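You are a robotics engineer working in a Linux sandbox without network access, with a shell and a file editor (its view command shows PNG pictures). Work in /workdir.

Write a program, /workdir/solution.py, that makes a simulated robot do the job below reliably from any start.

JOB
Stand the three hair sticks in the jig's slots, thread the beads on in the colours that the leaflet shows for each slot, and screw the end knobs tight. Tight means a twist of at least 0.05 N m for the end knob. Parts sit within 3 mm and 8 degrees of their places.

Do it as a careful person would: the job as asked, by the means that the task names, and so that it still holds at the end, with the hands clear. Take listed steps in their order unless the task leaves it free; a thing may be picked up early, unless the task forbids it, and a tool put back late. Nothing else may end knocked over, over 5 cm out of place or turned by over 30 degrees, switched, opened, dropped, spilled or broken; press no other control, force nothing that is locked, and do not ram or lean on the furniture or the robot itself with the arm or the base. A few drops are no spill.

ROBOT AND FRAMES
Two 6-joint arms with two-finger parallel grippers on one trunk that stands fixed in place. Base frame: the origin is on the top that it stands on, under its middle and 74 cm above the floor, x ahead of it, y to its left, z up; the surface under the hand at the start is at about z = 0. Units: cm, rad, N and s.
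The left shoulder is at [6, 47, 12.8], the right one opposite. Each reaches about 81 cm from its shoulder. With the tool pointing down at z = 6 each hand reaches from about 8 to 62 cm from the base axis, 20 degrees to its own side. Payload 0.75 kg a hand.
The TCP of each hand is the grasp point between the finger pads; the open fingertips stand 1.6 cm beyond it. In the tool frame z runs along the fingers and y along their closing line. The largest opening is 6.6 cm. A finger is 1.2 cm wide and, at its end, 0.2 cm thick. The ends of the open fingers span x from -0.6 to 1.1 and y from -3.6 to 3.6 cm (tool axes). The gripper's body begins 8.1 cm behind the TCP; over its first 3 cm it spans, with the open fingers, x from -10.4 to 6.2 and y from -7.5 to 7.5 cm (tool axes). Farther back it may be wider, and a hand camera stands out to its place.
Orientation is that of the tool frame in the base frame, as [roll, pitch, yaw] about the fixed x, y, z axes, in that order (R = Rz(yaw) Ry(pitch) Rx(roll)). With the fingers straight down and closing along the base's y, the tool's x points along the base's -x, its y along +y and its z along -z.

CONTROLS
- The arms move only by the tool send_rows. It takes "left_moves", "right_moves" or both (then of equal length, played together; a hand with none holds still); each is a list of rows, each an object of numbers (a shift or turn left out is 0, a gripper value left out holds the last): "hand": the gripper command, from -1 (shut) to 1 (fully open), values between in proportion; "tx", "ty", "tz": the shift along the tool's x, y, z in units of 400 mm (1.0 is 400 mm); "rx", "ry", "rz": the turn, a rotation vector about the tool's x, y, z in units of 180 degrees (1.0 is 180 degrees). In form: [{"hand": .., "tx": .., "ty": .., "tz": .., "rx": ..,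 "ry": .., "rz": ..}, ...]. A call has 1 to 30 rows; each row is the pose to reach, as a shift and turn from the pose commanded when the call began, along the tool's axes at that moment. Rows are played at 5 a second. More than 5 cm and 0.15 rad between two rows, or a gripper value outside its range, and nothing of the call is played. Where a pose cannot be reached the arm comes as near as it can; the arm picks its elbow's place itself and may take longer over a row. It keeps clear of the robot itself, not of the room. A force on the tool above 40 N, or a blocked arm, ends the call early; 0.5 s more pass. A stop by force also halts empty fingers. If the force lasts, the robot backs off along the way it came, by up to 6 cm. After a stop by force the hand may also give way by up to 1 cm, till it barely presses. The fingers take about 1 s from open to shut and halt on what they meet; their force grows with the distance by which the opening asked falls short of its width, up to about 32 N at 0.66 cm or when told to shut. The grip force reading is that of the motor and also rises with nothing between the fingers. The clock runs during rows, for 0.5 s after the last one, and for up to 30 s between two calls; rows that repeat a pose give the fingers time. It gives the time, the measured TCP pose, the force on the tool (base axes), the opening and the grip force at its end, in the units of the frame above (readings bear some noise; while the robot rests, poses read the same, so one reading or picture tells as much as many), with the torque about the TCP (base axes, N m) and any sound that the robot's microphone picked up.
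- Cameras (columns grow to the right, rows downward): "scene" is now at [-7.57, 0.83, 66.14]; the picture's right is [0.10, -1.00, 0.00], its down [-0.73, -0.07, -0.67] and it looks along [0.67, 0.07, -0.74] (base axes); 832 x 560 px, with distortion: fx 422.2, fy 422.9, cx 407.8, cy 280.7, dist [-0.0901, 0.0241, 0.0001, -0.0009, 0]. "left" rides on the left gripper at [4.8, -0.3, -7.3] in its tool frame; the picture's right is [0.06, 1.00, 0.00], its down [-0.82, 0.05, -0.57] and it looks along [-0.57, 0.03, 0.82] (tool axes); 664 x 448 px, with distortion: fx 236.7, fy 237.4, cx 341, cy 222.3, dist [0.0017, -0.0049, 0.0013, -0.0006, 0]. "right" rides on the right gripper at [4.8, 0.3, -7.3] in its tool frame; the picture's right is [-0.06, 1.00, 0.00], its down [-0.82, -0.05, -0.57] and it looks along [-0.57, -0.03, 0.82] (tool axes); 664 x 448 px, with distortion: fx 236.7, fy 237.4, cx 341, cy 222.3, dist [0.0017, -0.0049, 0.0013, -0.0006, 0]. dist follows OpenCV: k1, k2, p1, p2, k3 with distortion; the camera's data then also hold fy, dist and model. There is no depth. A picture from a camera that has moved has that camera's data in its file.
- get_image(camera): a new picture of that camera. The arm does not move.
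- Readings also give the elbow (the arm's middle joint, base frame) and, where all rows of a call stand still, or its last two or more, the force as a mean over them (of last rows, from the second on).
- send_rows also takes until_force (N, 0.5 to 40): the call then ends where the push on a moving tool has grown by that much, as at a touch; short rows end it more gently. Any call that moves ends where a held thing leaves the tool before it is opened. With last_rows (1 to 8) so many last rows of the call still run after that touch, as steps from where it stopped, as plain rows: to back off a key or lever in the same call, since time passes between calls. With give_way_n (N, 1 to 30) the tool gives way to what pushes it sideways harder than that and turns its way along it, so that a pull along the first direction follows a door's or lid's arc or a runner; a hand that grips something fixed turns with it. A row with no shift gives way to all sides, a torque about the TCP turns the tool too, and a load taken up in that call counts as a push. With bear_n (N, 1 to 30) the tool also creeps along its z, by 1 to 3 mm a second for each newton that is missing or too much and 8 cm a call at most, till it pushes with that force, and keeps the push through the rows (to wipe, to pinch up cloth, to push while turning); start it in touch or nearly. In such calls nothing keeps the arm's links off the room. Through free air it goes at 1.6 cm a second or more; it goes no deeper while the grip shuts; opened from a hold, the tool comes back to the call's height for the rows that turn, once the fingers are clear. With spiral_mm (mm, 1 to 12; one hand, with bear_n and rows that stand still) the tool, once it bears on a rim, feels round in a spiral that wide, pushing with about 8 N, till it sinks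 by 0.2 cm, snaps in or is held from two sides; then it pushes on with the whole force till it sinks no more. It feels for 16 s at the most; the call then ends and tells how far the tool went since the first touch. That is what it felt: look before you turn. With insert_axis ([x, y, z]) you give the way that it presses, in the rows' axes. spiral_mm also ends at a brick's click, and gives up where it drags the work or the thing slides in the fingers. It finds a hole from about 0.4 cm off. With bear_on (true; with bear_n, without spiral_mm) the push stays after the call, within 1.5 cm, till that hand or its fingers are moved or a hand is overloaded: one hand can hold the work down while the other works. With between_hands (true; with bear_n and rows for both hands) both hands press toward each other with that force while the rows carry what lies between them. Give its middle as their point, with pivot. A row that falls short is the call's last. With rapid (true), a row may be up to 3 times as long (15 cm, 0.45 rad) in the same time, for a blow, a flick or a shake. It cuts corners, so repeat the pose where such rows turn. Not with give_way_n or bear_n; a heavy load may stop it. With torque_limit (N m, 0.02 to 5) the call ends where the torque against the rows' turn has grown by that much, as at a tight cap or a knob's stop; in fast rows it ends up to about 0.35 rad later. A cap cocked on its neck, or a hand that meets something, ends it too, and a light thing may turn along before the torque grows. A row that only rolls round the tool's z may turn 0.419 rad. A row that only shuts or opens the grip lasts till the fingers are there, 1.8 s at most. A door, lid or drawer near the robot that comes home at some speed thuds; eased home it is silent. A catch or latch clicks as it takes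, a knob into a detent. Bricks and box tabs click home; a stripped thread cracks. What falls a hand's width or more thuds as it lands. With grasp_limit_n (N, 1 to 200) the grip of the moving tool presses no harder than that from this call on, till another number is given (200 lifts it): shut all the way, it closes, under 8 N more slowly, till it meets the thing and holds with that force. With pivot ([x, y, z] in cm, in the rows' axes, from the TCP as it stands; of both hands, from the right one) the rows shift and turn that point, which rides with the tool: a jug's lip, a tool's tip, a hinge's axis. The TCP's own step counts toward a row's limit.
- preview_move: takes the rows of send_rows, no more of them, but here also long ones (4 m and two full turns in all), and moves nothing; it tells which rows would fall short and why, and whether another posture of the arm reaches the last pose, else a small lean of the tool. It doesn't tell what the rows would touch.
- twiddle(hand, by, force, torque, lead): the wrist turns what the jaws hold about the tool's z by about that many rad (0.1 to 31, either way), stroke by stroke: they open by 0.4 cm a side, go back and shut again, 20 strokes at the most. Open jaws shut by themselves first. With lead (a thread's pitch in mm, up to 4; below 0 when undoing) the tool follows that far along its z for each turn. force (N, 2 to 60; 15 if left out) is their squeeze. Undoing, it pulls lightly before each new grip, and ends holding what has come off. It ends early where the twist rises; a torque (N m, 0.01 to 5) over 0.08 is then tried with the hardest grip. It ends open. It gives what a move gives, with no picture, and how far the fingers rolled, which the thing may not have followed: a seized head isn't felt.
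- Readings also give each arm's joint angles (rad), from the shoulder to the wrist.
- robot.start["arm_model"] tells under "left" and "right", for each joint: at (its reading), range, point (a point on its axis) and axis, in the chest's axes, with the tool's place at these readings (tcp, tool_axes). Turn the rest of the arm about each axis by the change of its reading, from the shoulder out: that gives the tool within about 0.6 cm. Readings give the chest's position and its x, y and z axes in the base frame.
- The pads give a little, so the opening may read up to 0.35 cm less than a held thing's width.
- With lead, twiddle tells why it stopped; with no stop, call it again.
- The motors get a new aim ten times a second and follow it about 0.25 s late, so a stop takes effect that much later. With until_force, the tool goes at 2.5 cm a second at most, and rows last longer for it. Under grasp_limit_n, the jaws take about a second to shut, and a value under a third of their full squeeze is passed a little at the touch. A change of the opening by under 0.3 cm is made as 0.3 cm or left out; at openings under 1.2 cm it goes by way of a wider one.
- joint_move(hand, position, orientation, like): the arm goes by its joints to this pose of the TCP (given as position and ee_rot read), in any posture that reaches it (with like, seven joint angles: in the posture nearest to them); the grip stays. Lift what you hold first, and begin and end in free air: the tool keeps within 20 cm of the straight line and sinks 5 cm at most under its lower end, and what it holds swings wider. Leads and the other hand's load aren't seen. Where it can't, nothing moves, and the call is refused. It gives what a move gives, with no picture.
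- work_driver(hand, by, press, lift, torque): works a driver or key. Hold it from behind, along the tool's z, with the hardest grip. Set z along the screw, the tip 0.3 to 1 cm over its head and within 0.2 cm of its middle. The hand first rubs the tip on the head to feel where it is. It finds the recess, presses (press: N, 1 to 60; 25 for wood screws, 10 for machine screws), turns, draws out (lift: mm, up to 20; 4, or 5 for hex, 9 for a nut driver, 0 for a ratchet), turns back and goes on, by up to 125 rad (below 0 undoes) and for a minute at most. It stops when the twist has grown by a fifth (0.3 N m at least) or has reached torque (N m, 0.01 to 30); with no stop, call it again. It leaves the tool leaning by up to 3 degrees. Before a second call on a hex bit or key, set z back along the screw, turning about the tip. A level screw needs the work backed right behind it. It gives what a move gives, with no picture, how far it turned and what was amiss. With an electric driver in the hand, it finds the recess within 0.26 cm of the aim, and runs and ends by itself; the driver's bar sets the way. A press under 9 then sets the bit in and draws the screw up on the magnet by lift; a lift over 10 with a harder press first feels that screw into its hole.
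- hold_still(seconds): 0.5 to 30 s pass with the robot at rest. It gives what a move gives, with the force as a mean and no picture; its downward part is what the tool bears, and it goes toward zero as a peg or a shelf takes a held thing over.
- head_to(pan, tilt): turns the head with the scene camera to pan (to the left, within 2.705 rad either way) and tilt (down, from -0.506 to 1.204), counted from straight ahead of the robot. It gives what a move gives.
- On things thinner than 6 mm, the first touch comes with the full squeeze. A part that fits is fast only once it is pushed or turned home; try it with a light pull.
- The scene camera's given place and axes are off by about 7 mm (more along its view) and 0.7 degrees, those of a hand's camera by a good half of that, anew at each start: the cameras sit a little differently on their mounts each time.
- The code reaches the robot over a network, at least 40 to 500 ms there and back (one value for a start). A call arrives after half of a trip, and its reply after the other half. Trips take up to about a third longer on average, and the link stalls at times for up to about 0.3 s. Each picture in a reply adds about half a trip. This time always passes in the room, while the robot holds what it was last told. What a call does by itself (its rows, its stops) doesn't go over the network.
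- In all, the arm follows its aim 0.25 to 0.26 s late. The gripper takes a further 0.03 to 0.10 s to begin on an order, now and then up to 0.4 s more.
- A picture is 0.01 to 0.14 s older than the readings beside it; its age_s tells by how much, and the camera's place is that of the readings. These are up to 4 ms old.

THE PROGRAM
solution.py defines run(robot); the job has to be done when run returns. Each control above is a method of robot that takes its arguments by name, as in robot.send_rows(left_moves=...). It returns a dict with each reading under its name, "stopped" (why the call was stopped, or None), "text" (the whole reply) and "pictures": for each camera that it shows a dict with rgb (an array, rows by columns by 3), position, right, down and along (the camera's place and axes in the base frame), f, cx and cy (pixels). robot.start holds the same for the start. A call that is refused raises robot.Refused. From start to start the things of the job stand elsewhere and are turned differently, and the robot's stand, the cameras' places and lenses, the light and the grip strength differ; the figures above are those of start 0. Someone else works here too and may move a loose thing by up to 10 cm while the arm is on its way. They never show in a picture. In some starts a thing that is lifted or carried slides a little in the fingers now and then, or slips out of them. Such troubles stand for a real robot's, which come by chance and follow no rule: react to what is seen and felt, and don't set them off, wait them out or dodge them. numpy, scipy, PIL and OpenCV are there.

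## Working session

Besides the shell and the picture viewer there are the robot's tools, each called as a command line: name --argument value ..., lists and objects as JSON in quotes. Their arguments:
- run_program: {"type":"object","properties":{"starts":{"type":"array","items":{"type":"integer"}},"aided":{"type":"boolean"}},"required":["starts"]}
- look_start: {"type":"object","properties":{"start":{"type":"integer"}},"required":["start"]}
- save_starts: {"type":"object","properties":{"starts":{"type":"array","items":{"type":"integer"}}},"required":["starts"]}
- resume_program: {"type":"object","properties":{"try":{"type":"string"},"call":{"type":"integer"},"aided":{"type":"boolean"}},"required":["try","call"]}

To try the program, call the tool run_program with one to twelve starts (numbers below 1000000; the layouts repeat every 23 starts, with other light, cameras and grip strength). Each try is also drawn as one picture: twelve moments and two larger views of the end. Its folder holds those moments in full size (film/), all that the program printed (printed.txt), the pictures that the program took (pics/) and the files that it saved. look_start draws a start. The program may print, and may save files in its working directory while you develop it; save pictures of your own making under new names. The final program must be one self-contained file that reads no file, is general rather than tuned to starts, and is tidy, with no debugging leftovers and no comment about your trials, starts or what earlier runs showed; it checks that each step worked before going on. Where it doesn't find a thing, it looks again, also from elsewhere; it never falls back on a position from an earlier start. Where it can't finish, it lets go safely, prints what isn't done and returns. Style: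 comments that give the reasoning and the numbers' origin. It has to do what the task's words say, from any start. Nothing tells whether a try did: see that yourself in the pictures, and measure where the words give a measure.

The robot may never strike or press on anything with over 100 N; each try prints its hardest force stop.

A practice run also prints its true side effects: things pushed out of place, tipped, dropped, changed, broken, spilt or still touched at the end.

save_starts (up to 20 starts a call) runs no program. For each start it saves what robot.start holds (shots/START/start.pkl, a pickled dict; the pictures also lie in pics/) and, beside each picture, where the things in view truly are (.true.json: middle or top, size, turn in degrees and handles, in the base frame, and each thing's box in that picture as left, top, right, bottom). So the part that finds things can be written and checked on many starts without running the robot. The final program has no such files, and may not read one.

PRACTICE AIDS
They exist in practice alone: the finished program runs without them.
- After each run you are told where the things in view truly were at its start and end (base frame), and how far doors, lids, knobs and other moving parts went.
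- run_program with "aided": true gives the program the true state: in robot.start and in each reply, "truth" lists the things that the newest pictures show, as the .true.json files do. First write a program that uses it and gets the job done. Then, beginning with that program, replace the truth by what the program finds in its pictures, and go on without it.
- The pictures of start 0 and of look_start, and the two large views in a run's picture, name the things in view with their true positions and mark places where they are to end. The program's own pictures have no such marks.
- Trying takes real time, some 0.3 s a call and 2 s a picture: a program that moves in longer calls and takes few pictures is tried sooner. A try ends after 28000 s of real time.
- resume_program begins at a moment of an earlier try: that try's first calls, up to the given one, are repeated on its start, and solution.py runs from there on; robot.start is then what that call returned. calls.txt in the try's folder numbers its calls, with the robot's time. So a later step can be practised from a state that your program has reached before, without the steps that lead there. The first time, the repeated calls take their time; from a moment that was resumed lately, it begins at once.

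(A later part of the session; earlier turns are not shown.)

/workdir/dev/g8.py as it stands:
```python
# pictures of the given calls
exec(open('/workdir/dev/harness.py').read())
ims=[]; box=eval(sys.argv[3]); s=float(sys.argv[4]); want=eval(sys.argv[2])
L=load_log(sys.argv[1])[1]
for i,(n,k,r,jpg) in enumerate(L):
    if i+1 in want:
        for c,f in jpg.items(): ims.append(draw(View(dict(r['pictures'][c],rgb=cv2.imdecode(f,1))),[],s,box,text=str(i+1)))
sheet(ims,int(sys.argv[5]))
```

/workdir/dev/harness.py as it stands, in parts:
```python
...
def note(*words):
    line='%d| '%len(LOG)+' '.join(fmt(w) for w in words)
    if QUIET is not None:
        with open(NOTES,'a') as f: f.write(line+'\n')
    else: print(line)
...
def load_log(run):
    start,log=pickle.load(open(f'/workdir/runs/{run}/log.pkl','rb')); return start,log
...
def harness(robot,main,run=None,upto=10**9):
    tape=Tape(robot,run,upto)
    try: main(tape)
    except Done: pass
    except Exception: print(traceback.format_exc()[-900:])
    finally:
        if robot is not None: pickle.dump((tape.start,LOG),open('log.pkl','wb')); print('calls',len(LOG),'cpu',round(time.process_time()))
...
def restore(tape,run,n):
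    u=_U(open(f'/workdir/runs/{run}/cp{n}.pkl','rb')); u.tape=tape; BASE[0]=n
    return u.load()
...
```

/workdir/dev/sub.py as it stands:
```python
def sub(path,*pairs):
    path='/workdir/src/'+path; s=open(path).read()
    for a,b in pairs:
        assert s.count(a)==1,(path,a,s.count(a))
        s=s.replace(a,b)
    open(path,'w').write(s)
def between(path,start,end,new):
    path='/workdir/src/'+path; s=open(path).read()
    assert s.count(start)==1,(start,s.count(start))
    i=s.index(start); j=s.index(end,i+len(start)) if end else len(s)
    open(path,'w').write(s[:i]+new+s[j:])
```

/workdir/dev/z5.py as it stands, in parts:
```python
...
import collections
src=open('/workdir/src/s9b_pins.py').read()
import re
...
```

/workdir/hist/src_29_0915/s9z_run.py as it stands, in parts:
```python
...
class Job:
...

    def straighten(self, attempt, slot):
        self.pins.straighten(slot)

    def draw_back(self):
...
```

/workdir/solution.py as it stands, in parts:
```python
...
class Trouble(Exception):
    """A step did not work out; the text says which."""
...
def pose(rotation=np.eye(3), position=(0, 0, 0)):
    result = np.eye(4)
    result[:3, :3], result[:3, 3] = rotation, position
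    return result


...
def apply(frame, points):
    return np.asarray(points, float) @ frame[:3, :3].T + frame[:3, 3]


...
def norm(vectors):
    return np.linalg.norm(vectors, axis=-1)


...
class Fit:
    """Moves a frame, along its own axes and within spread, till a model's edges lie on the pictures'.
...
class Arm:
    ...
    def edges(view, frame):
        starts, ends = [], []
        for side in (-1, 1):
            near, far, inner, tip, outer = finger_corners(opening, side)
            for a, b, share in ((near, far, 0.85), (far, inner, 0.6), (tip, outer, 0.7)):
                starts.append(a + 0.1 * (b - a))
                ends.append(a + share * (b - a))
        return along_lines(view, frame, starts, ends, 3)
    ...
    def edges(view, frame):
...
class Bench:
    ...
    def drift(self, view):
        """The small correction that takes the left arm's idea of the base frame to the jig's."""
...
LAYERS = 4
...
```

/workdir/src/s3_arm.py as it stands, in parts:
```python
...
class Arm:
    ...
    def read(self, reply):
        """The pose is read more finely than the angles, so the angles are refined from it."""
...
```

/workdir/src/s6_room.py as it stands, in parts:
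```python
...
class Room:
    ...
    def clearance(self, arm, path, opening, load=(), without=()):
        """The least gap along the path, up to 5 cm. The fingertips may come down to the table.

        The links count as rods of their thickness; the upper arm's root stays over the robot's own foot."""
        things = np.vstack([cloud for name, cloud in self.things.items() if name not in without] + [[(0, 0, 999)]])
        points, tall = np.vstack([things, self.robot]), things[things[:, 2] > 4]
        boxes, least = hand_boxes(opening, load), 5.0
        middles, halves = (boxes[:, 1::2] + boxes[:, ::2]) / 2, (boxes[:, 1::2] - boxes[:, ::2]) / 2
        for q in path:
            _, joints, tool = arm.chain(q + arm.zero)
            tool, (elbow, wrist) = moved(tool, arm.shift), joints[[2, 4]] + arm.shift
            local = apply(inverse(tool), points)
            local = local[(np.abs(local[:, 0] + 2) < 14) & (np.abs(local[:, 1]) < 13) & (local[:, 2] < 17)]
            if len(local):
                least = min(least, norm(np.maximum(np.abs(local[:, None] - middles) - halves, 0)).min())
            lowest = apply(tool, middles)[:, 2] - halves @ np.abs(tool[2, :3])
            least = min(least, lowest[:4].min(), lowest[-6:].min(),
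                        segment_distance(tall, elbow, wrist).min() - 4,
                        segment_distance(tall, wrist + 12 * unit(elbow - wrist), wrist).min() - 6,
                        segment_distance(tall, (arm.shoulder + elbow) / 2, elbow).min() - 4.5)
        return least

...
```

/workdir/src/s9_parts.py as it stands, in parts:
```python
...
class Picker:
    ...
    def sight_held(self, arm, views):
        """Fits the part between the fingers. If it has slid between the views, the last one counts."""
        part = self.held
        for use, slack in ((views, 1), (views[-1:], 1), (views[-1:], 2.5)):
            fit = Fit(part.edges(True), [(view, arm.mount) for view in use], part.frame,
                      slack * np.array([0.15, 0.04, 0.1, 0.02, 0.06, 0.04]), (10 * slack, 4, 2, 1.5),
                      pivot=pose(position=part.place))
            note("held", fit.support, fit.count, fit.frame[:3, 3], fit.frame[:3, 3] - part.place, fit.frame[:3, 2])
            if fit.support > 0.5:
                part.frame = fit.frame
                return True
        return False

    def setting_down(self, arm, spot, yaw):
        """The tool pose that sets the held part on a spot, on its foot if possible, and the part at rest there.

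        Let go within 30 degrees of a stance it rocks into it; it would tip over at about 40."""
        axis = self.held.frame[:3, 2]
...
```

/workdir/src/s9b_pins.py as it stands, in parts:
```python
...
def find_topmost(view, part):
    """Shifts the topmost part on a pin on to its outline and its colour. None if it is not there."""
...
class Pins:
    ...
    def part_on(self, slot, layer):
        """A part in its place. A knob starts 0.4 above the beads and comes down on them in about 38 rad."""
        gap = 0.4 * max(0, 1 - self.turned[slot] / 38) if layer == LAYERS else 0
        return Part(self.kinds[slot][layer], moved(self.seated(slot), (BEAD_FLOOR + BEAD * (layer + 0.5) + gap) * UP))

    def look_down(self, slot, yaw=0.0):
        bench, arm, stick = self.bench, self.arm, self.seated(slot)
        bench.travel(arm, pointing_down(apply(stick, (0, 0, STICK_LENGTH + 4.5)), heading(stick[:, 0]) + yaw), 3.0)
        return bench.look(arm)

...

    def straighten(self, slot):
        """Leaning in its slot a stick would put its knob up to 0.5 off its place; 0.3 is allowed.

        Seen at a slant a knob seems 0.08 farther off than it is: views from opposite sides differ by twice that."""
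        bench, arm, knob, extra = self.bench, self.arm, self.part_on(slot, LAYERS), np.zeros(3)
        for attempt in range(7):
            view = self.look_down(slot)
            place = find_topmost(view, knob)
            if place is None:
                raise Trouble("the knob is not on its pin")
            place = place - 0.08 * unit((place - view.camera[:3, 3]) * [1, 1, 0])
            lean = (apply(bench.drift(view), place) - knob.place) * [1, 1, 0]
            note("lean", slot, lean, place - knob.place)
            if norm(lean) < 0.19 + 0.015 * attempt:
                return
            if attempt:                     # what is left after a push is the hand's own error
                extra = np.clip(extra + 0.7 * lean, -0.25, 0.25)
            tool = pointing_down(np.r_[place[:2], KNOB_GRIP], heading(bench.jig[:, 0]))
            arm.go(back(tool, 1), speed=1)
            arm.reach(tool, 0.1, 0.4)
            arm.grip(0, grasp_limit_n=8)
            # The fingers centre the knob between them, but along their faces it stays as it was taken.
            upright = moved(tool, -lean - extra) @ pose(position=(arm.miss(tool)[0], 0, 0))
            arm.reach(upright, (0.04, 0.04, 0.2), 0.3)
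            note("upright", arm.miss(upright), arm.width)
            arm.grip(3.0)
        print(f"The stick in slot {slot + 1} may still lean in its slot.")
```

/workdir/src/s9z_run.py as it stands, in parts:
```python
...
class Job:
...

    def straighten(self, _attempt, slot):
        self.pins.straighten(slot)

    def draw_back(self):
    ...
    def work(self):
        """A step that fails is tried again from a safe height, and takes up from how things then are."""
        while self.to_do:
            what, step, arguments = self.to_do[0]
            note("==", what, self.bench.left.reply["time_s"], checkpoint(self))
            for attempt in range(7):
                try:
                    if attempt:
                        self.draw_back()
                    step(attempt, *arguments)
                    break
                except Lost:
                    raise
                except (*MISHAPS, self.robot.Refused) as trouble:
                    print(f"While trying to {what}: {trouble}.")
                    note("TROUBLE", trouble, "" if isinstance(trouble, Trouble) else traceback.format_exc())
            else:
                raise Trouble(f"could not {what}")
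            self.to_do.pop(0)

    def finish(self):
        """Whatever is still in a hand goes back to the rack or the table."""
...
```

```bash
cd /workdir && cat > /tmp/a.py <<'E'
exec(open('dev/harness.py').read())
np.set_printoptions(precision=3,suppress=True,linewidth=200)
def show(run,rng):
    start,log=load_log(run)
    for i in rng:
        n,k,r,j=log[i]
        if n=='get_image': print(i+1,n); continue
        extra=[l for l in r['text'].split('\n') if 'reach' in l or 'sound' in l or 'heard' in l or 'stopped' in l]
        print(i+1,n,len(k.get('left_moves',[])),r.get('time_s'),r.get('left_position'),r.get('left_ee_rot'),r.get('left_force'),r.get('left_gripper_width'),extra)
show('041_start42',range(509,517)); print()
show('041_start47',[*range(168,174),*range(189,194),*range(210,214),*range(231,238)])
E
python /tmp/a.py; python dev/g8.py 041_start42 "(511,521)" "(0,0,664,448)" 1 2
```

```text
510 send_rows 15 784.3 [18.79, 36.05, 7.51] [-3.068, -0.314, 2.355] [0.5, 0.0, 2.7] 2.81 []
511 get_image
512 send_rows 15 788.9 [17.27, 37.02, 6.74] [-3.077, 0.026, 1.578] [-0.6, -0.6, 2.4] 2.81 []
513 send_rows 5 790.1 [17.29, 37.14, 5.91] [-3.077, 0.026, 1.578] [0.2, -1.1, 1.4] 2.81 ["left hand out of reach, approached as far as the arm can: row 2 (row 2: the arm would meet the robot's body; short by 0.6 cm and 0.0 rad)"]
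514 send_rows 6 792.1 [17.2, 37.07, 11.23] [-3.091, 0.04, 1.569] [-0.1, -1.7, -1.8] 2.81 []
515 joint_move 0 793.1 [17.23, 37.11, 11.3] [-3.093, 0.042, 1.569] [0.3, -0.9, -1.7] 2.81 []
516 send_rows 17 797.3 [32.68, 23.23, 21.17] [-3.112, -0.071, 3.122] [-2.7, 4.1, -2.2] 3.1 []
517 get_image

169 send_rows 2 222.2 [38.54, 40.57, 11.0] [3.135, -0.009, 2.901] [-0.1, -0.3, 5.5] 1.16 []
170 send_rows 7 224.4 [38.62, 40.62, 17.66] [3.131, -0.011, 2.909] [0.5, -0.5, -2.9] 1.16 []
171 head_to 0 225.7 [38.64, 40.62, 17.7] [3.131, -0.009, 2.909] [-0.3, 0.6, -2.4] 1.16 []
172 get_image
173 send_rows 22 231.3 [4.72, 9.98, 42.63] [-3.083, 0.923, 1.656] [0.4, -0.7, -0.5] 0.0 ['heard: thud, thud, thud', 'stopped in row 22 (left hand): the held thing left the tool; the commanded pose is now the measured one']
174 joint_move 0 232.2 [4.73, 9.99, 42.63] [-3.079, 0.922, 1.658] [-0.6, -1.9, -1.1] 0.0 []
190 send_rows 5 268.0 [4.47, 13.0, 1.98] [-3.138, 0.326, 1.709] [-1.0, 3.1, 0.1] 2.6 []
191 send_rows 3 269.4 [4.49, 13.18, 1.95] [-3.138, 0.323, 1.709] [-1.0, -3.3, -3.4] 2.6 []
192 send_rows 2 270.8 [4.49, 13.21, 1.95] [-3.138, 0.323, 1.709] [-1.0, -3.2, -0.3] 1.17 []
193 send_rows 12 273.2 [4.77, 13.03, 11.28] [3.137, 0.328, 1.716] [-0.7, -0.6, -0.2] 0.0 ['heard: thud', 'stopped in row 6 (left hand): the held thing left the tool; the commanded pose is now the measured one']
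194 send_rows 10 276.0 [4.87, 12.99, 22.59] [3.135, 0.342, 1.724] [0.0, -0.5, -2.5] 0.0 []
211 send_rows 5 311.6 [4.15, 14.0, 1.89] [3.142, 0.326, 1.679] [-0.3, -0.4, 0.6] 2.6 []
212 send_rows 2 313.1 [4.19, 13.99, 1.88] [-3.138, 0.326, 1.683] [0.5, 0.9, 4.7] 1.17 []
213 send_rows 13 314.7 [4.35, 13.86, 8.4] [3.135, 0.33, 1.686] [0.2, -1.0, -2.9] 0.0 ['stopped in row 5 (left hand): the held thing left the tool; the commanded pose is now the measured one']
214 send_rows 6 316.7 [4.42, 13.55, 14.04] [3.133, 0.344, 1.693] [0.1, -0.7, -2.8] 0.0 []
232 send_rows 5 354.1 [3.33, 13.82, 1.88] [3.138, 0.323, 1.703] [0.0, 1.8, 1.7] 2.6 []
233 send_rows 2 355.7 [3.27, 13.84, 1.83] [-3.141, 0.319, 1.704] [0.4, 2.2, 0.8] 1.15 []
234 send_rows 13 359.1 [3.81, 13.67, 22.22] [3.126, 0.323, 1.728] [-0.5, -0.8, -2.8] 1.15 []
235 send_rows 5 361.5 [6.04, 14.99, 23.35] [3.129, 0.321, 1.73] [0.1, -3.7, 1.2] 1.15 []
236 send_rows 29 368.2 [38.07, 41.18, 19.28] [2.789, -1.19, -1.655] [-3.2, -0.9, -1.0] 1.17 []
237 get_image
238 send_rows 6 370.6 [37.93, 40.79, 15.21] [2.796, -1.182, -1.66] [-0.2, 0.5, 1.8] 1.17 []
```

View /workdir/v/a.png

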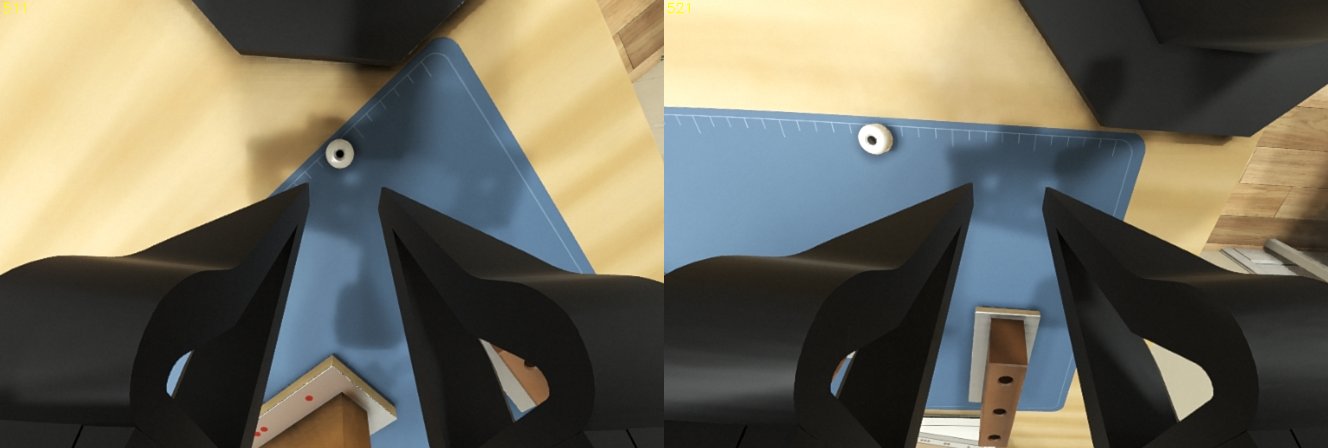

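```bash
cd /workdir && cat > /tmp/e.py <<'E'
exec(open('dev/sub.py').read())
sub('s6_room.py',
('''        points, tall = np.vstack([things, self.robot]), things[things[:, 2] > 4]
''','''        points, tall = np.vstack([things, self.robot + arm.shift]), things[things[:, 2] > 4]
'''))
sub('s9z_run.py',('for attempt in range(7):','for attempt in range(9):'))
E
python /tmp/e.py; sed -n '/bead 3 in slot 2/,/bead 3 in slot 3/p' runs/041_start19/notes.txt | cut -c1-150;  sed -n '/bead 2 in slot 3/,/bead 3 in slot 1/p' runs/041_start19/notes.txt | cut -c1-150; grep -h calibrated runs/04*/notes.txt runs/03[2459]*/notes.txt; cat src/s2_view.py
```

```text
461| == thread bead 3 in slot 2 649.30 461
461| fetch blue blue 0.67 [45.   4.   0.6] left
463|   is it [blue 1] 0.75 [blue 0] 0.25 [-0.09  0.05  0.01] [-0. -0.  1.]
465|   is it [blue 1] 0.84 [white 1] 0.44 [-0.06  0.18 -0.  ] [ 0. -0.  1.]
468|   is it [blue 1] 0.91 [white 1] 0.99 [-0.17  0.13  0.01] [-0.  0.  1.]
468| way left [-1.47 0.15 0] True
471| close blue 0.79 [ 0.1  -0.17  0.04]
477| grip [ 0.11  0.08 -0.  ] 1.47 12.60
480| held 0.66 89 [ 0.49 -0.    1.29] [ 0.21 -0.    0.09] [-0.15  0.   -0.99]
482| put [-0.02 -0.02 -0.02] [30.37  2.94] 1
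484| fetch blue blue 1.00 [30.37  2.94  0.6 ] left
486|   is it [blue 1] 1.01 [blue 0] 0.51 [ 0.02 -0.08 -0.01] [-0. -0.  1.]
486| way left [-2.58 0 0] True
489| close blue 0.67 [-0.02  0.04 -0.02]
492| grip [0.03 0.05 0.11] 1.47 12.40
498| held 0.47 126 [0.2  0.   1.23] [-0.06  0.    0.1 ] [-0.01 -0.   -1.  ]
498| held 0.47 63 [0.24 0.01 1.17] [-0.02  0.01  0.03] [ 0.02 -0.   -1.  ]
498| held 0.40 53 [0.2  0.   1.24] [-0.07  0.    0.1 ] [-0.02 -0.   -1.  ]
498| TROUBLE the part was not made out in the hand 
503| held 0.47 126 [0.2  0.   1.23] [-0.07  0.    0.1 ] [-0.02 -0.   -1.  ]
503| held 0.49 65 [ 0.25 -0.    1.16] [-0.02 -0.    0.03] [ 0.01 -0.   -1.  ]
503| held 0.47 63 [0.2  0.01 1.23] [-0.06  0.01  0.09] [-0.02  0.01 -1.  ]
503| TROUBLE the part was not made out in the hand 
506| held 0.57 77 [0.29 0.01 1.22] [0.02 0.01 0.08] [ 0.01 -0.   -1.  ]
508| put [ 0.03 -0.05  0.01] [24.34 18.93] 1
510| fetch blue blue 1.00 [24.34 18.93  0.6 ] left
512|   is it [blue 1] 1.02 [blue 0] 0.52 [-0.01  0.   -0.  ] [0. 0. 1.]
512| way left [-2.61 0 0] True
515| close blue 0.75 [-0.02  0.02 -0.01]
519| grip [-0.03  0.06  0.08] 1.47 12.80
525| held 0.66 178 [0.32 0.   1.2 ] [-0.05  0.    0.08] [-0. -0. -1.]
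525| topmost yellow 0.49 [ 0.31 -0.26  0.  ]
525| pin 0.53 [ 0.27 -0.26 15.49]
529|   down -0.55 [-0.05 -0.   -0.06]
530|   down -0.90 [-0.05  0.03 -0.1 ]
531|   down -1.40 [-0.03  0.02 -0.05]
532|   down -2.60 [-0.05  0.01  0.  ]
536| topmost blue 0.56 [ 0.31 -0.26  0.  ]
536| == thread bead 3 in slot 3 786.10 536
365| == thread bead 2 in slot 3 487.50 365
365| fetch green green 0.80 [15.  22.4  0.6] left
367|   is it [green 1] 0.85 [yellow 1] 0.35 [-0.15 -0.03 -0.03] [-0.  0.  1.]
369|   is it [green 1] 0.88 [yellow 1] 0.66 [-0.15  0.02 -0.03] [-0.  0.  1.]
369| way left [-0.78 0 0] True
372| close green 0.10 [ 0.44 -0.02 -0.01]
372| TROUBLE the green part is no longer in place 
375| topmost green 0.33 None
377| topmost green 0.33 None
377| fetch green green 1.00 [14.85 22.42  0.57] left
379|   is it [white 1] 0.50 [white 0] 0 [ 1.56 -0.23  0.03] [ 0. -0.  1.]
382| search green [[green 0.00 [14.85 22.42  0.57]] [green 0.81 [24.2 19.2  0.6]]]
382| fetch green green 0.81 [24.2 19.2  0.6] left
384|   is it [green 1] 1.13 [yellow 1] 0.36 [-0.29  0.11  0.01] [-0.  0.  1.]
384| way left [-2.32 -0.15 0] True
387| close green 0.92 [0.02 0.04 0.  ]
390| grip [0.05 0.08 0.1 ] 1.41 12.40
393| held 0.69 93 [0.17 0.01 1.27] [-0.06  0.01  0.11] [ 0.14 -0.   -0.99]
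395| put [-0.08 -0.03 -0.01] [22.34 18.93] 1
397| fetch green green 1.00 [22.34 18.93  0.6 ] left
399|   is it [green 1] 1.10 [yellow 1] 0.46 [-0.04 -0.04 -0.02] [-0.  0.  1.]
399| way left [-1.75 0 0] True
402| close green 1.05 [0.01 0.02 0.02]
405| grip [0.02 0.02 0.1 ] 1.38 12.60
411| held 0.80 221 [0.27 0.01 1.14] [-0.    0.01 -0.02] [-0.06  0.01 -1.  ]
411| pin 0.46 [ 0.06 -0.   15.5 ]
414|   down -0.55 [ 0.02 -0.03 -0.21]
415|   down -0.90 [-0.   -0.06 -0.27]
416|   down -1.40 [ 0.04 -0.01 -0.14]
417|   down -2.60 [ 0.02 -0.02 -0.12]
418|   down -3.80 [ 0.03 -0.01 -0.18]
422| topmost green 0.63 [ 0.07 -0.11  0.  ]
422| == thread bead 3 in slot 1 586.00 422
24| calibrated 7 7 [ 1.14  0.32 -0.64 -3.8  -1.72  2.5 ] [-1.63 -0.28 -0.01]
24| calibrated 7 7 [ 1.31  0.48 -0.82 -3.83 -1.62  2.62] [-0.06 -1.72 -0.01]
24| calibrated 7 7 [-0.81 -0.64  0.35  3.29  1.12 -6.36] [ 0.35 -0.    0.  ]
22| calibrated 7 7 [-0.14  0.3  -0.62  0.79  1.14 -2.31] [-0.82  0.46  0.  ] 0.68
545| calibrated 0 0 [0. 0. 0. 0. 0. 0.] [0. 0. 0.] nan
557| calibrated 0 0 [0. 0. 0. 0. 0. 0.] [0. 0. 0.] nan
569| calibrated 0 0 [0. 0. 0. 0. 0. 0.] [0. 0. 0.] nan
581| calibrated 0 0 [0. 0. 0. 0. 0. 0.] [0. 0. 0.] nan
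593| calibrated 0 0 [0. 0. 0. 0. 0. 0.] [0. 0. 0.] nan
605| calibrated 0 0 [0. 0. 0. 0. 0. 0.] [0. 0. 0.] nan
617| calibrated 0 0 [0. 0. 0. 0. 0. 0.] [0. 0. 0.] nan
22| calibrated 7 7 [-0.37 -0.67  0.33  3.12  1.12 -6.  ] [ 0.81 -0.89 -0.  ] 1.30
22| calibrated 7 7 [-1.03 -0.06 -0.45  1.56 -0.7   2.22] [-0.46 -0.21 -0.01] 1.00
22| calibrated 7 7 [-0.35  0.5  -0.9  -0.03  0.19 -1.66] [-0.13 -0.44  0.  ] 0.68
24| calibrated 7 7 [-0.91 -0.41  0.35  2.75  1.98 -0.81] [-0.17  0.71  0.02]
392| calibrated 6 6 [-0.9  -0.33  0.38  2.14 -1.83  0.46] [-1.7   0.43 -0.01]
24| calibrated 7 7 [-0.48  0.09 -0.4   1.51  0.42  0.58] [0.42 0.81 0.01]
237| calibrated 6 6 [-0.91 -0.5   0.61  0.35 -0.89 -2.03] [-0.56  1.03 -0.01]
24| calibrated 7 7 [-0.24  0.11 -0.26 -1.51  1.29  0.88] [-0.02  0.85 -0.01]
24| calibrated 7 7 [ 0.06  0.04 -0.16 -0.51  0.45 -0.6 ] [-0.16  1.62  0.01]
24| calibrated 7 7 [-1.52 -0.24 -0.22  4.57  1.62 -0.38] [ 1.39 -0.67 -0.  ]
24| calibrated 7 7 [ 0.62  0.56 -0.72 -2.24 -2.39  0.26] [-1.44 -0.84  0.01]
562| calibrated 6 5 [-0.65  0.2  -0.41  1.   -1.65  1.45] [-1.4  -0.66 -0.  ]
24| calibrated 7 7 [ 1.07  0.44 -0.81 -3.81 -1.66  2.47] [-1.7  -0.27 -0.01]


# ---------------------------------------------------------------- pictures and edge fitting

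STEP = 0.5      # px between the samples of a profile across an edge
RANDOM = np.random.default_rng(0)


def sample(image, pixels):
    grid = np.asarray(pixels, np.float32).reshape(len(pixels), -1, 2)
    values = cv2.remap(image, grid[..., 0], grid[..., 1], cv2.INTER_LINEAR, borderMode=cv2.BORDER_REPLICATE)
    return values.reshape(np.shape(pixels)[:-1] + image.shape[2:])


class View:
    """A picture with its lens. camera is its best known pose, free marks what no finger hides."""

    def __init__(self, picture):
        self.image = np.asarray(picture["rgb"], np.float32)
        self.focal = np.array([picture["f"], picture.get("fy", picture["f"])])
        self.centre = np.array([picture["cx"], picture["cy"]])
        self.distortion = np.array(picture.get("dist", np.zeros(5)), float)
        axes = np.transpose([picture["right"], picture["down"], picture["along"]])
        self.camera = pose(Rotation.from_matrix(axes).as_matrix(), picture["position"])
        self.free = np.pad(np.ones(np.subtract(self.image.shape[:2], 4), np.uint8), 2)

    def project(self, points, frame=None):
        """Pixels of points; frame is their pose in the camera (default: they are in the base frame)."""
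        points = apply(inverse(self.camera) if frame is None else frame, points)
        x, y = np.moveaxis(points[..., :2] / np.maximum(points[..., 2:], 0.3), -1, 0)
        k1, k2, p1, p2, k3 = self.distortion
        r = np.minimum(x * x + y * y, 4)
        scale = 1 + r * (k1 + r * (k2 + r * k3))
        return np.stack([x * scale + 2 * p1 * x * y + p2 * (r + 2 * x * x),
                         y * scale + 2 * p2 * x * y + p1 * (r + 2 * y * y)], -1) * self.focal + self.centre

    def shows(self, pixels):
        return sample(self.free, np.clip(pixels, -9, 9999)) > 0

    def profiles(self, pixels, normals, reach):
        """Offsets along the normals, the colours there, and how fast these change."""
        offsets = np.arange(-int(reach / STEP) - 4, int(reach / STEP) + 5) * STEP
        line = pixels[:, None] + offsets[:, None] * normals[:, None]
        along = normals[:, None, ::-1] * [-1, 1]
        colours = sum(sample(self.image, line + k * along) for k in (-1, 0, 1)) / 3
        return offsets[1:-1], colours[:, 1:-1], norm(colours[:, 2:] - colours[:, :-2])


def contrast(view, pixels, normals):
    """0 to 1: how much the colour changes across an edge. The root evens out light and shade."""
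    change = norm(np.sqrt(sample(view.image, pixels + normals) + 8) - np.sqrt(sample(view.image, pixels - normals) + 8))
    return change / (change + 1)


def nearest_edges(offsets, strength, reach):
    """Each profile's best edge near offset 0, to a fraction of a pixel, and its strength."""
    peak = strength >= ndimage.maximum_filter1d(strength, 3, axis=1)
    best = np.clip((peak * np.sqrt(strength) * np.exp(-0.5 * (offsets / reach) ** 2)).argmax(1), 2, len(offsets) - 3)
    around = np.take_along_axis(strength, best[:, None] + np.arange(-2, 3), 1)
    weights = np.maximum(around - 0.4 * around[:, 2:3], 0) + 1e-6
    return offsets[best] + STEP * (weights @ np.arange(-2, 3)) / weights.sum(1), around[:, 2]


def along_lines(view, frame, starts, ends, spacing):
    """Points about spacing px apart on straight edges, with their pixels and normals."""
    starts, ends = np.asarray(starts, float), np.asarray(ends, float)
    run = view.project(ends, frame) - view.project(starts, frame)
    length = np.r_[0, np.cumsum(np.minimum(norm(run), 600))]
    at = np.arange(spacing / 2, length[-1], spacing)
    edge = np.searchsorted(length, at) - 1
    share = (at - length[edge]) / np.diff(length)[edge]
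    points = starts[edge] + (ends - starts)[edge] * share[:, None]
    return points, view.project(points, frame), unit(run[edge, ::-1] * [1, -1])


def pixel_motion(view, frame, points, normals):
    """How far each point moves along its normal for each of the six motions of the frame."""
    still = view.project(points, frame)
    return np.stack([((view.project(points, frame @ nudge(motion)) - still) * normals).sum(1) / 1e-4
                     for motion in np.eye(6) * 1e-4], 1)


def search_motion(offsets, evidence, motion, centre, spread):
    """The motion that puts most points on edges: random trials, narrowing down on the best."""
    trials = centre + RANDOM.normal(size=(3000, 6)) * spread
    rows = np.arange(len(evidence))
    for blur in (2.5, 2, 1.5, 1, 0.7, 0.5):
        smooth = ndimage.gaussian_filter1d(evidence, blur / STEP, axis=1, mode="constant")
        smooth[:, [0, -1]] = 0
        index = np.clip((trials @ motion.T - offsets[0]) / STEP + 0.5, 0, len(offsets) - 1).astype(int)
        score = smooth[rows, index].mean(1) - 0.004 * (((trials - centre) / (spread + 1e-9)) ** 2).sum(1)
        elite = trials[np.argsort(-score)[:40]]
        a, b, c = elite[RANDOM.integers(40, size=(3, 1000))]
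        trials = np.vstack([elite, a + 0.5 * (b - c) + 0.02 * RANDOM.normal(size=(1000, 6)) * spread])
    return elite[0]


class Fit:
    """Moves a frame, along its own axes and within spread, till a model's edges lie on the pictures'.

    sights pairs each view with its camera's pose in the frame's parent. edges(view, frame in
    the camera) gives points, pixels and outward normals. Wide reaches are searched, narrow
    ones refined. With pivot, spread is about that pose instead of the frame. support is the
    share of the points that end on an edge."""

    def __init__(self, edges, sights, frame, spread, reaches=(8, 3, 1.5, 1.5), cue=None, pivot=None):
        self.frame, self.support, self.count = frame, 0.0, 0
        lever = np.eye(4) if pivot is None else inverse(frame) @ pivot
        spread = np.asarray(spread, float) + 1e-6
        for reach in reaches:
            parts = []
            for view, camera in sights:
                local = inverse(camera) @ self.frame
                points, pixels, normals = edges(view, local)
                if len(points):
                    offsets, colours, strength = view.profiles(pixels, normals, reach)
                    parts.append((strength * (cue(colours) if cue else 1),
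                                  pixel_motion(view, local @ lever, apply(inverse(lever), points), normals)))
            if sum(len(part[0]) for part in parts) < 12:
                self.support, self.count = 0.0, 0
                return
            strength, motion = (np.concatenate(x) for x in zip(*parts))
            back = six_of(inverse(self.frame @ lever) @ frame @ lever)
            if reach > 3:
                step = search_motion(offsets, strength / (strength + 30), motion, back, spread)
                self.frame = self.frame @ lever @ nudge(step) @ inverse(lever)
                continue
            found, strength = nearest_edges(offsets, strength, reach)
            step = np.zeros(6)
            for scale in (reach, reach / 2, reach / 3, reach / 3):
                # Neighbouring points err together, so one counts as good to 1 px only.
                weights = strength ** 2 / (strength ** 2 + 12 ** 2) / (1 + ((found - motion @ step) / scale) ** 2) ** 2
                self.information = motion.T * weights @ motion + np.diag(spread ** -2)
                step = np.linalg.solve(self.information, motion.T * weights @ found + back / spread ** 2)
            self.frame = self.frame @ lever @ nudge(step) @ inverse(lever)
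            good = (np.abs(found - motion @ step) < 0.7) & (strength > 8)
            self.support, self.count = good.mean(), good.sum()
```

```bash
cd /workdir && for r in 041_start19 041_start47 041_start42 034_start26 034_start28 034_start29 034_start31 034_start32 035_start25; do echo $r; grep -E "\| (lean|upright)" runs/$r/notes.txt | cut -c1-100; done; ls dev; ls runs/041_start42 | head -30; tail -5 runs/041_start42/printed.txt
```

```text
041_start19
961| lean 0 [-0.32  0.41  0.  ] [-0.32  0.39 -0.  ]
969| upright [-0.01 -0.04 -0.11] 1.35
972| lean 0 [0.05 0.   0.  ] [ 0.07  0.02 -0.01]
974| lean 1 [-0.04  0.32  0.  ] [-0.01  0.3  -0.  ]
978| upright [-0.03  0.01  0.02] 1.35
981| lean 1 [0.07 0.04 0.  ] [0.09 0.03 0.01]
983| lean 2 [ 0.05 -0.03 -0.  ] [ 0.07 -0.03 -0.01]
041_start47
974| lean 0 [0.04 0.23 0.  ] [ 0.02  0.26 -0.  ]
978| upright [0.03 0.02 0.01] 1.34
981| lean 0 [ 0.15 -0.01  0.  ] [ 0.17  0.03 -0.  ]
983| lean 1 [ 0.03 -0.02  0.  ] [ 0.04  0.01 -0.01]
985| lean 2 [ 0.03 -0.17  0.  ] [-0.02 -0.15 -0.  ]
041_start42
896| lean 0 [0.18 0.14 0.  ] [0.16 0.14 0.  ]
903| upright [-0.01 -0.03 -0.04] 1.37
906| lean 0 [0.13 0.04 0.  ] [0.14 0.06 0.  ]
908| lean 1 [-0.    0.36  0.  ] [-0.02  0.38 -0.01]
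915| upright [-0.02 -0.02 -0.04] 1.34
918| lean 1 [0.12 0.   0.  ] [0.12 0.02 0.  ]
920| lean 2 [-0.01  0.31  0.  ] [-0.02  0.3   0.  ]
928| upright [-0.01 -0.03 -0.08] 1.34
931| lean 2 [ 0.03 -0.03  0.  ] [-0.   -0.03 -0.01]
034_start26
895| lean 0 [ 0.1   0.27 -0.  ] [ 0.11  0.29 -0.01]
905| upright [ 0.09  0.04 -0.06] 1.32
908| lean 0 [ 0.11  0.01 -0.  ] [ 0.11  0.01 -0.01]
910| lean 1 [ 0.05  0.35 -0.  ] [ 0.04  0.37 -0.  ]
915| upright [0.01 0.04 0.06] 1.35
918| lean 1 [-0.16  0.02 -0.  ] [-0.14  0.05 -0.01]
920| lean 2 [ 0.13 -0.04 -0.  ] [ 0.14 -0.02  0.01]
034_start28
870| lean 0 [ 0.1   0.01 -0.  ] [ 0.13  0.01 -0.01]
872| lean 1 [0.09 0.   0.  ] [0.07 0.   0.  ]
874| lean 2 [-0.15 -0.06  0.  ] [-0.18 -0.08 -0.01]
878| upright [0.02 0.03 0.03] 1.36
881| lean 2 [-0.15 -0.01  0.  ] [-0.17 -0.   -0.01]
034_start29
861| lean 0 [ 0.06  0.4  -0.  ] [ 0.05  0.41 -0.  ]
868| upright [ 0.02 -0.02 -0.01] 1.35
871| lean 0 [ 0.06  0.01 -0.  ] [ 0.05  0.01 -0.01]
873| lean 1 [ 0.03  0.42 -0.  ] [ 0.04  0.41 -0.01]
880| upright [ 0.04 -0.01  0.01] 1.35
883| lean 1 [-0.14 -0.01 -0.  ] [-0.16  0.01 -0.  ]
885| lean 2 [ 0.12  0.28 -0.  ] [0.1  0.27 0.  ]
892| upright [-0.04 -0.02 -0.14] 1.35
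895| lean 2 [0.15 0.16 0.  ] [ 0.12  0.15 -0.01]
904| upright [-0.02 -0.05 -0.08] 1.35
907| lean 2 [-0.12 -0.12  0.  ] [-0.16 -0.15 -0.01]
034_start31
916| lean 0 [-0.29  0.39  0.  ] [-0.33  0.37 -0.  ]
920| upright [ 0.   -0.03  0.05] 1.33
923| lean 0 [ 0.02  0.05 -0.  ] [ 0.01  0.03 -0.01]
925| lean 1 [0.05 0.39 0.  ] [ 0.04  0.41 -0.  ]
931| upright [ 0.01 -0.03  0.04] 1.33
934| lean 1 [-0.09  0.09 -0.  ] [-0.11  0.07 -0.01]
936| lean 2 [0.1  0.35 0.  ] [0.08 0.35 0.  ]
940| upright [ 0.01  0.01 -0.04] 1.37
943| lean 2 [-0.07  0.08 -0.  ] [-0.09  0.06 -0.02]
034_start32
961| lean 0 [0.14 0.07 0.  ] [ 0.15  0.06 -0.01]
966| upright [-0.02 -0.01 -0.01] 1.36
969| lean 0 [-0.07 -0.08  0.  ] [-0.05 -0.06 -0.  ]
971| lean 1 [0.05 0.37 0.  ] [ 0.05  0.36 -0.  ]
979| upright [ 0.01  0.03 -0.03] 1.36
982| lean 1 [-0.09  0.03  0.  ] [-0.07  0.05 -0.01]
984| lean 2 [ 0.18  0.3  -0.  ] [0.16 0.3  0.  ]
989| upright [-0.01 -0.    0.09] 1.36
992| lean 2 [0.28 0.06 0.  ] [0.24 0.08 0.  ]
1002| upright [-0.13  0.02 -0.15] 1.33
1005| lean 2 [-0.15  0.09 -0.  ] [-0.17  0.09  0.  ]
035_start25
a1.py
a2.py
a3.py
a4.py
a5.py
a6.py
arm.py
base.py
build.py
bw.pkl
cal.py
d1.py
d2.py
d3.py
d4.py
e1.py
e2.py
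e3.py
e4.py
ends.py
f0.py
f1.py
f10.py
f11.py
f12.py
f2.py
f3.py
f4.py
f5.py
f6.py
f7.py
f8.py
f8b.py
f9.py
g1.py
g2.py
g3.py
g4.py
g5.py
g6.py
g7.py
g8.py
h1.py
harness.py
leaf.pkl
lib.py
p1.py
p5.py
pins.pkl
pins022.pkl
r1.py
r2.py
rec.py
resume.txt
sub.py
t1.py
t10.py
t11.py
t12.py
t13.py
t14.py
t15.py
t2.py
t3.py
t4.py
t5.py
t6.py
t7.py
t8.py
t9.py
thr.pkl
vis.py
x1.py
x2.py
x3.py
x4.py
x5.py
x6.py
x7.py
x8.py
y1.py
y2.py
y3.py
y4.py
y5.py
z1.py
z2.py
z3.py
z4.py
z5.py
z6.py
z7.py
calls.txt
code.py
cp0.pkl
cp161.pkl
cp228.pkl
cp255.pkl
cp28.pkl
cp284.pkl
cp313.pkl
cp341.pkl
cp368.pkl
cp394.pkl
cp433.pkl
cp480.pkl
cp509.pkl
cp545.pkl
cp571.pkl
cp597.pkl
cp690.pkl
cp783.pkl
cp893.pkl
cp906.pkl
cp918.pkl
cp93.pkl
film
film.png
log.pkl
notes.txt
pics
printed.txt
While trying to thread bead 4 in slot 1: the left arm fell short.
The job is done.
calls 933 cpu 37
```

```bash
cd /workdir && head -c 900 shots/1/pics/*scene.true.json; echo; ls -t dev/*.py | head -12; cat dev/r2.py; grep -l "centre" runs/*/notes.txt | tail -3; ls runs/034_start25 runs/035_start25 | head -60; tail -30 runs/035_start25/notes.txt | cut -c1-200
```

```text
{"time_s": 0.0, "things": [{"name": "hair stick", "centre": [28.7, 40.4, 8.6], "size": [1.3, 1.3, 15.5], "yaw": -67.0, "tilt": 3, "foot_top_z": [0.8, 16.3], "box": [260, 268, 282, 313]}, {"name": "green bead", "centre": [29.7, -8.6, 0.6], "size": [1.4, 1.4, 1.2], "yaw": 159.0, "tilt": 0, "foot_top_z": [0.0, 1.2], "box": [550, 389, 563, 403]}, {"name": "white bead", "centre": [34.3, 33.4, 0.6], "size": [1.6, 1.6, 1.2], "yaw": 71.0, "tilt": 0, "foot_top_z": [0.0, 1.2], "box": [327, 307, 336, 316]}, {"name": "pink bead", "centre": [26.9, -4.0, 0.6], "size": [1.6, 1.6, 1.2], "yaw": 169.0, "tilt": 0, "foot_top_z": [0.0, 1.2], "box": [521, 398, 531,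 410]}, {"name": "white bead", "centre": [45.5, 40.6, 0.6], "size": [1.6, 1.6, 1.2], "yaw": -120.0, "tilt": 0, "foot_top_z": [0.0, 1.2], "box": [319, 257, 327, 266]}, {"name": "hair stick", "centre": [33.3, 40.6, 8.6], "size": [1.3, 1.3, 15.5], "yaw
dev/ends.py
dev/p1.py
dev/r2.py
dev/z7.py
dev/z6.py
dev/z5.py
dev/r1.py
dev/y5.py
dev/z4.py
dev/z1.py
dev/z3.py
dev/z2.py
# lean of each knob as seen from four sides
exec(open('/workdir/dev/harness.py').read())
RUN,N=open('/workdir/dev/resume.txt').read().split(); N=int(N)
def main(robot):
    job=restore(robot,RUN,N); b=job.bench; p=job.pins
    for slot in range(3):
        knob=p.part_on(slot,LAYERS); row=[]
        for yaw in (0,-1.57,1.57,3.1,-3.1):
            try:
                v=p.look_down(slot,yaw); place=find_topmost(v,knob)
                row.append((yaw,(place-knob.place)[:2].round(2).tolist(),(apply(b.drift(v),place)-knob.place)[:2].round(2).tolist()))
            except Exception as e: row.append((yaw,str(e)[:20]))
        print(slot,row,near_truth(robot,apply(true_jig(b.jig)@inverse(b.jig),knob.place),'knob')[1])
def run(robot): harness(robot,main)
runs/034_start25:
calls.txt
code.py
cp0.pkl
cp1021.pkl
cp163.pkl
cp228.pkl
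cp271.pkl
cp28.pkl
cp298.pkl
cp326.pkl
cp352.pkl
cp377.pkl
cp435.pkl
cp479.pkl
cp523.pkl
cp549.pkl
cp574.pkl
cp616.pkl
cp642.pkl
cp748.pkl
cp855.pkl
cp95.pkl
cp969.pkl
cp992.pkl
film
film.png
log.pkl
notes.txt
pics
printed.txt
solution.py

runs/035_start25:
calls.txt
film
film.png
log.pkl
notes.txt
pics
printed.txt
solution.py
3| topmost knob 0.73 [0.25 0.04 0.  ]
3| drift 0.90 288 [-0.32  0.13  0.29 -0.06 -0.    0.08]
5| topmost knob 0.84 [ 0.16 -0.08  0.  ]
5| drift 0.95 266 [-0.12  0.45  0.06 -0.01  0.06  0.24]
8| topmost knob 0.85 [0.16 0.1  0.  ]
8| drift 0.97 288 [-0.29  0.47 -0.23 -0.01 -0.11  0.15]
11| topmost knob 0.81 [0.13 0.04 0.  ]
11| drift 0.84 224 [-0.11 -0.08 -0.16  0.02  0.07  0.12]
13| topmost knob 0.82 [0.1  0.01 0.  ]
13| drift 0.84 229 [-0.06  0.19 -0.27  0.09  0.08  0.13]
16| topmost knob 0.76 [0.07 0.4  0.  ]
16| drift 0.86 254 [ 0.07 -0.1  -0.1  -0.03  0.02  0.02]
18| topmost knob 0.85 [0.01 0.28 0.  ]
18| drift 0.94 333 [-0.19  0.33 -0.38 -0.09  0.03  0.1 ]
21| topmost knob 0.71 [-0.05  0.46  0.  ]
21| drift 0.92 336 [ 0.11  0.05  0.3   0.1  -0.14  0.  ]
24| topmost knob 0.82 [-0.05  0.37  0.  ]
24| drift 0.77 199 [-0.09 -0.13  0.23  0.11  0.    0.05]
26| topmost knob 0.83 [-0.08  0.37  0.  ]
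26| drift 0.77 197 [ 0.13  0.09  0.21  0.13 -0.03  0.03]
29| topmost knob 0.70 [0.04 0.34 0.  ]
29| drift 0.85 265 [ 0.23 -0.08 -0.32  0.04 -0.02  0.12]
31| topmost knob 0.74 [-0.05  0.28  0.  ]
31| drift 0.95 305 [-0.16  0.32 -0.16 -0.07 -0.01  0.08]
34| topmost knob 0.70 [-0.05  0.46  0.  ]
34| drift 0.88 252 [-0.14 -0.24 -0.51  0.08 -0.05  0.05]
37| topmost knob 0.71 [-0.11  0.31  0.  ]
37| drift 0.82 224 [-0.14  0.16  0.43  0.14 -0.05  0.07]
39| topmost knob 0.71 [-0.11  0.31  0.  ]
39| drift 0.82 230 [-0.19 -0.09  0.52  0.13 -0.08  0.04]
```

```bash
cd /workdir && cat > /tmp/e.py <<'E'
exec(open('dev/sub.py').read())
between('s9b_pins.py','    def straighten(self, slot):','            if attempt:                     # what is left','''    def sight_knob(self, slot, yaw):
        """Where the arm sees a knob, and how far that is off its place over the slot."""
        knob, view = self.part_on(slot, LAYERS), self.look_down(slot, yaw)
        place = find_topmost(view, knob)
        if place is None:
            raise Trouble("the knob was not made out on its pin")
        return np.array([place, (apply(self.bench.drift(view), place) - knob.place) * [1, 1, 0]])

    def straighten(self, slot, yaw):
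        """Leaning in its slot a stick would put its knob up to 0.5 off its place; 0.3 is allowed.

        Seen at a slant a knob seems about 0.1 farther off than it is; views from opposite sides tell how much."""
        bench, arm, extra = self.bench, self.arm, np.zeros(3)
        behind, seen = (self.sight_knob(slot, side) for side in (yaw + np.pi, yaw))
        bias = (seen[1] - behind[1]) / 2
        for attempt in range(7):
            place, lean = (self.sight_knob(slot, yaw) if attempt else seen) - bias
            note("lean", slot, lean, bias)
            if norm(lean) < 0.13 + 0.02 * attempt:
                return
''')
sub('s9z_run.py',('''    def straighten(self, _attempt, slot):
        self.pins.straighten(slot)
''','''    def straighten(self, attempt, slot):
        self.pins.straighten(slot, 0.2 * attempt)       # glare on the knob changes with the side it is seen from
'''))
sub('s9_parts.py',('''        """Fits the part between the fingers. If it has slid between the views, the last one counts."""
        part = self.held
        for use, slack in ((views, 1), (views[-1:], 1), (views[-1:], 2.5)):
            fit = Fit(part.edges(True), [(view, arm.mount) for view in use], part.frame,
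                      slack * np.array([0.15, 0.04, 0.1, 0.02, 0.06, 0.04]), (10 * slack, 4, 2, 1.5),
                      pivot=pose(position=part.place))
            note("held", fit.support, fit.count, fit.frame[:3, 3], fit.frame[:3, 3] - part.place, fit.frame[:3, 2])
            if fit.support > 0.5:
                part.frame = fit.frame
                return True
        return False
''','''        """Fits the part between the fingers. If it has slid between the views, the last one counts.

        Where its outline is faint, it is enough that narrow and wide searches end at the same place."""
        part, fits = self.held, []
        for use, slack in ((views, 1), (views[-1:], 1), (views[-1:], 2.5)):
            fits.append(Fit(part.edges(True), [(view, arm.mount) for view in use], part.frame,
                            slack * np.array([0.15, 0.04, 0.1, 0.02, 0.06, 0.04]), (10 * slack, 4, 2, 1.5),
                            pivot=pose(position=part.place)))
            note("held", fits[-1].support, fits[-1].count, fits[-1].frame[:3, 3], fits[-1].frame[:3, 3] - part.place)
            agreed = len(fits) == 3 and np.ptp([fit.frame[:3, 3] for fit in fits], axis=0).max() < 0.1
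            best = max(fits, key=lambda fit: fit.support)
            if best.support > (0.42 if agreed else 0.5):
                part.frame = best.frame
                return True
        return False
'''))
E
python /tmp/e.py; tail -32 src/s9b_pins.py; grep -H "== set the stick in slot 1" runs/041_*/notes.txt
cat > dev/r3.py <<'E'
exec(open('/workdir/dev/harness.py').read())
def main(robot):
    t=robot.start['time_s']
    for RUN in ('041_start19','041_start47','041_start42'):
        line=[l for l in open(f'/workdir/runs/{RUN}/notes.txt') if '== set the stick in slot 1' in l][0].split()
        if abs(float(line[-2])-t)<0.6: break
    else: print('no checkpoint',t); return
    job=restore(robot,RUN,int(line[-1]))
    job.work(); job.finish(); print(job.to_do)
def run(robot): harness(robot,main)
E
cp dev/r3.py solution.py
```

```text
    def sight_knob(self, slot, yaw):
        """Where the arm sees a knob, and how far that is off its place over the slot."""
        knob, view = self.part_on(slot, LAYERS), self.look_down(slot, yaw)
        place = find_topmost(view, knob)
        if place is None:
            raise Trouble("the knob was not made out on its pin")
        return np.array([place, (apply(self.bench.drift(view), place) - knob.place) * [1, 1, 0]])

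    def straighten(self, slot, yaw):
        """Leaning in its slot a stick would put its knob up to 0.5 off its place; 0.3 is allowed.

        Seen at a slant a knob seems about 0.1 farther off than it is; views from opposite sides tell how much."""
        bench, arm, extra = self.bench, self.arm, np.zeros(3)
        behind, seen = (self.sight_knob(slot, side) for side in (yaw + np.pi, yaw))
        bias = (seen[1] - behind[1]) / 2
        for attempt in range(7):
            place, lean = (self.sight_knob(slot, yaw) if attempt else seen) - bias
            note("lean", slot, lean, bias)
            if norm(lean) < 0.13 + 0.02 * attempt:
                return
            if attempt:                     # what is left after a push is the hand's own error
                extra = np.clip(extra + 0.7 * lean, -0.25, 0.25)
            tool = pointing_down(np.r_[place[:2], KNOB_GRIP], heading(bench.jig[:, 0]))
            arm.go(back(tool, 1), speed=1)
            arm.reach(tool, 0.1, 0.4)
            arm.grip(0, grasp_limit_n=8)
            # The fingers centre the knob between them, but along their faces it stays as it was taken.
            upright = moved(tool, -lean - extra) @ pose(position=(arm.miss(tool)[0], 0, 0))
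            arm.reach(upright, (0.04, 0.04, 0.2), 0.3)
            note("upright", arm.miss(upright), arm.width)
            arm.grip(3.0)
        print(f"The stick in slot {slot + 1} may still lean in its slot.")
runs/041_start19/notes.txt:958| == set the stick in slot 1 upright 1543.50 958
runs/041_start42/notes.txt:893| == set the stick in slot 1 upright 1533.90 893
runs/041_start47/notes.txt:971| == set the stick in slot 1 upright 1712.80 971
```

resume_program --try "runs/041_start19" --call 958

```text
start 19: the program ran to its end; ended at 1623 s after 38 calls; force stops 0; side effects: none; picture: runs/042_start19/film.png
truly, at the start (base frame, cm): hair stick middle [33.4, 38.0, 8.6], turned -68.0 degrees; green bead middle [15.5, 22.4, 0.6], turned -134.0 degrees; white bead middle [17.5, 37.4, 0.6], turned 118.0 degrees; pink bead middle [36.5, -9.2, 0.6], turned -111.0 degrees; white bead middle [26.2, 0.4, 0.6], turned 99.0 degrees; hair stick middle [38.0, 38.2, 8.6], turned -133.0 degrees; blue bead middle [26.8, 36.0, 0.6], turned -91.0 degrees; yellow bead middle [27.2, -6.2, 0.6], turned 1.0 degrees; blue bead middle [45.5, 4.1, 0.6], turned 95.0 degrees; white bead middle [11.9, -3.5, 0.6], turned -29.0 degrees; hair stick middle [42.9, 38.0, 8.6], turned -23.0 degrees; pink bead middle [25.4, 24.1, 0.6], turned -151.0 degrees; green bead middle [18.2, 5.9, 0.6], turned 163.0 degrees; yellow bead middle [28.6, 31.8, 0.6], turned 13.0 degrees; pink bead middle [13.7, 16.0, 0.6], turned 93.0 degrees; end knob middle [33.0, -2.8, 0.7], turned -83.0 degrees
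truly, at the end (base frame, cm): hair stick middle [33.0, 11.2, 9.0], turned -90.0 degrees; green bead middle [33.1, 11.1, 13.2], turned 0.0 degrees; white bead middle [33.0, 22.9, 15.6], turned 107.0 degrees; pink bead middle [33.0, 22.9, 14.4], turned 36.0 degrees; white bead middle [33.0, 22.8, 13.2], turned 160.0 degrees; hair stick middle [33.0, 17.0, 9.0], turned -92.0 degrees; blue bead middle [33.0, 17.0, 12.0], turned -128.0 degrees; yellow bead middle [32.9, 16.9, 13.2], turned 159.0 degrees; blue bead middle [33.0, 16.9, 14.4], turned 9.0 degrees; white bead middle [33.0, 16.9, 15.6], turned 47.0 degrees; hair stick middle [33.0, 22.8, 9.0], turned 90.0 degrees; pink bead middle [33.1, 11.1, 12.0], turned -2.0 degrees; green bead middle [33.0, 22.8, 12.0], turned -87.0 degrees; yellow bead middle [33.1, 11.1, 14.4], turned 36.0 degrees; pink bead middle [33.1, 11.1, 15.6], turned 170.0 degrees; end knob middle [33.0, 22.8, 16.9], turned -32.0 degrees
[]
calls 38 cpu 2
```

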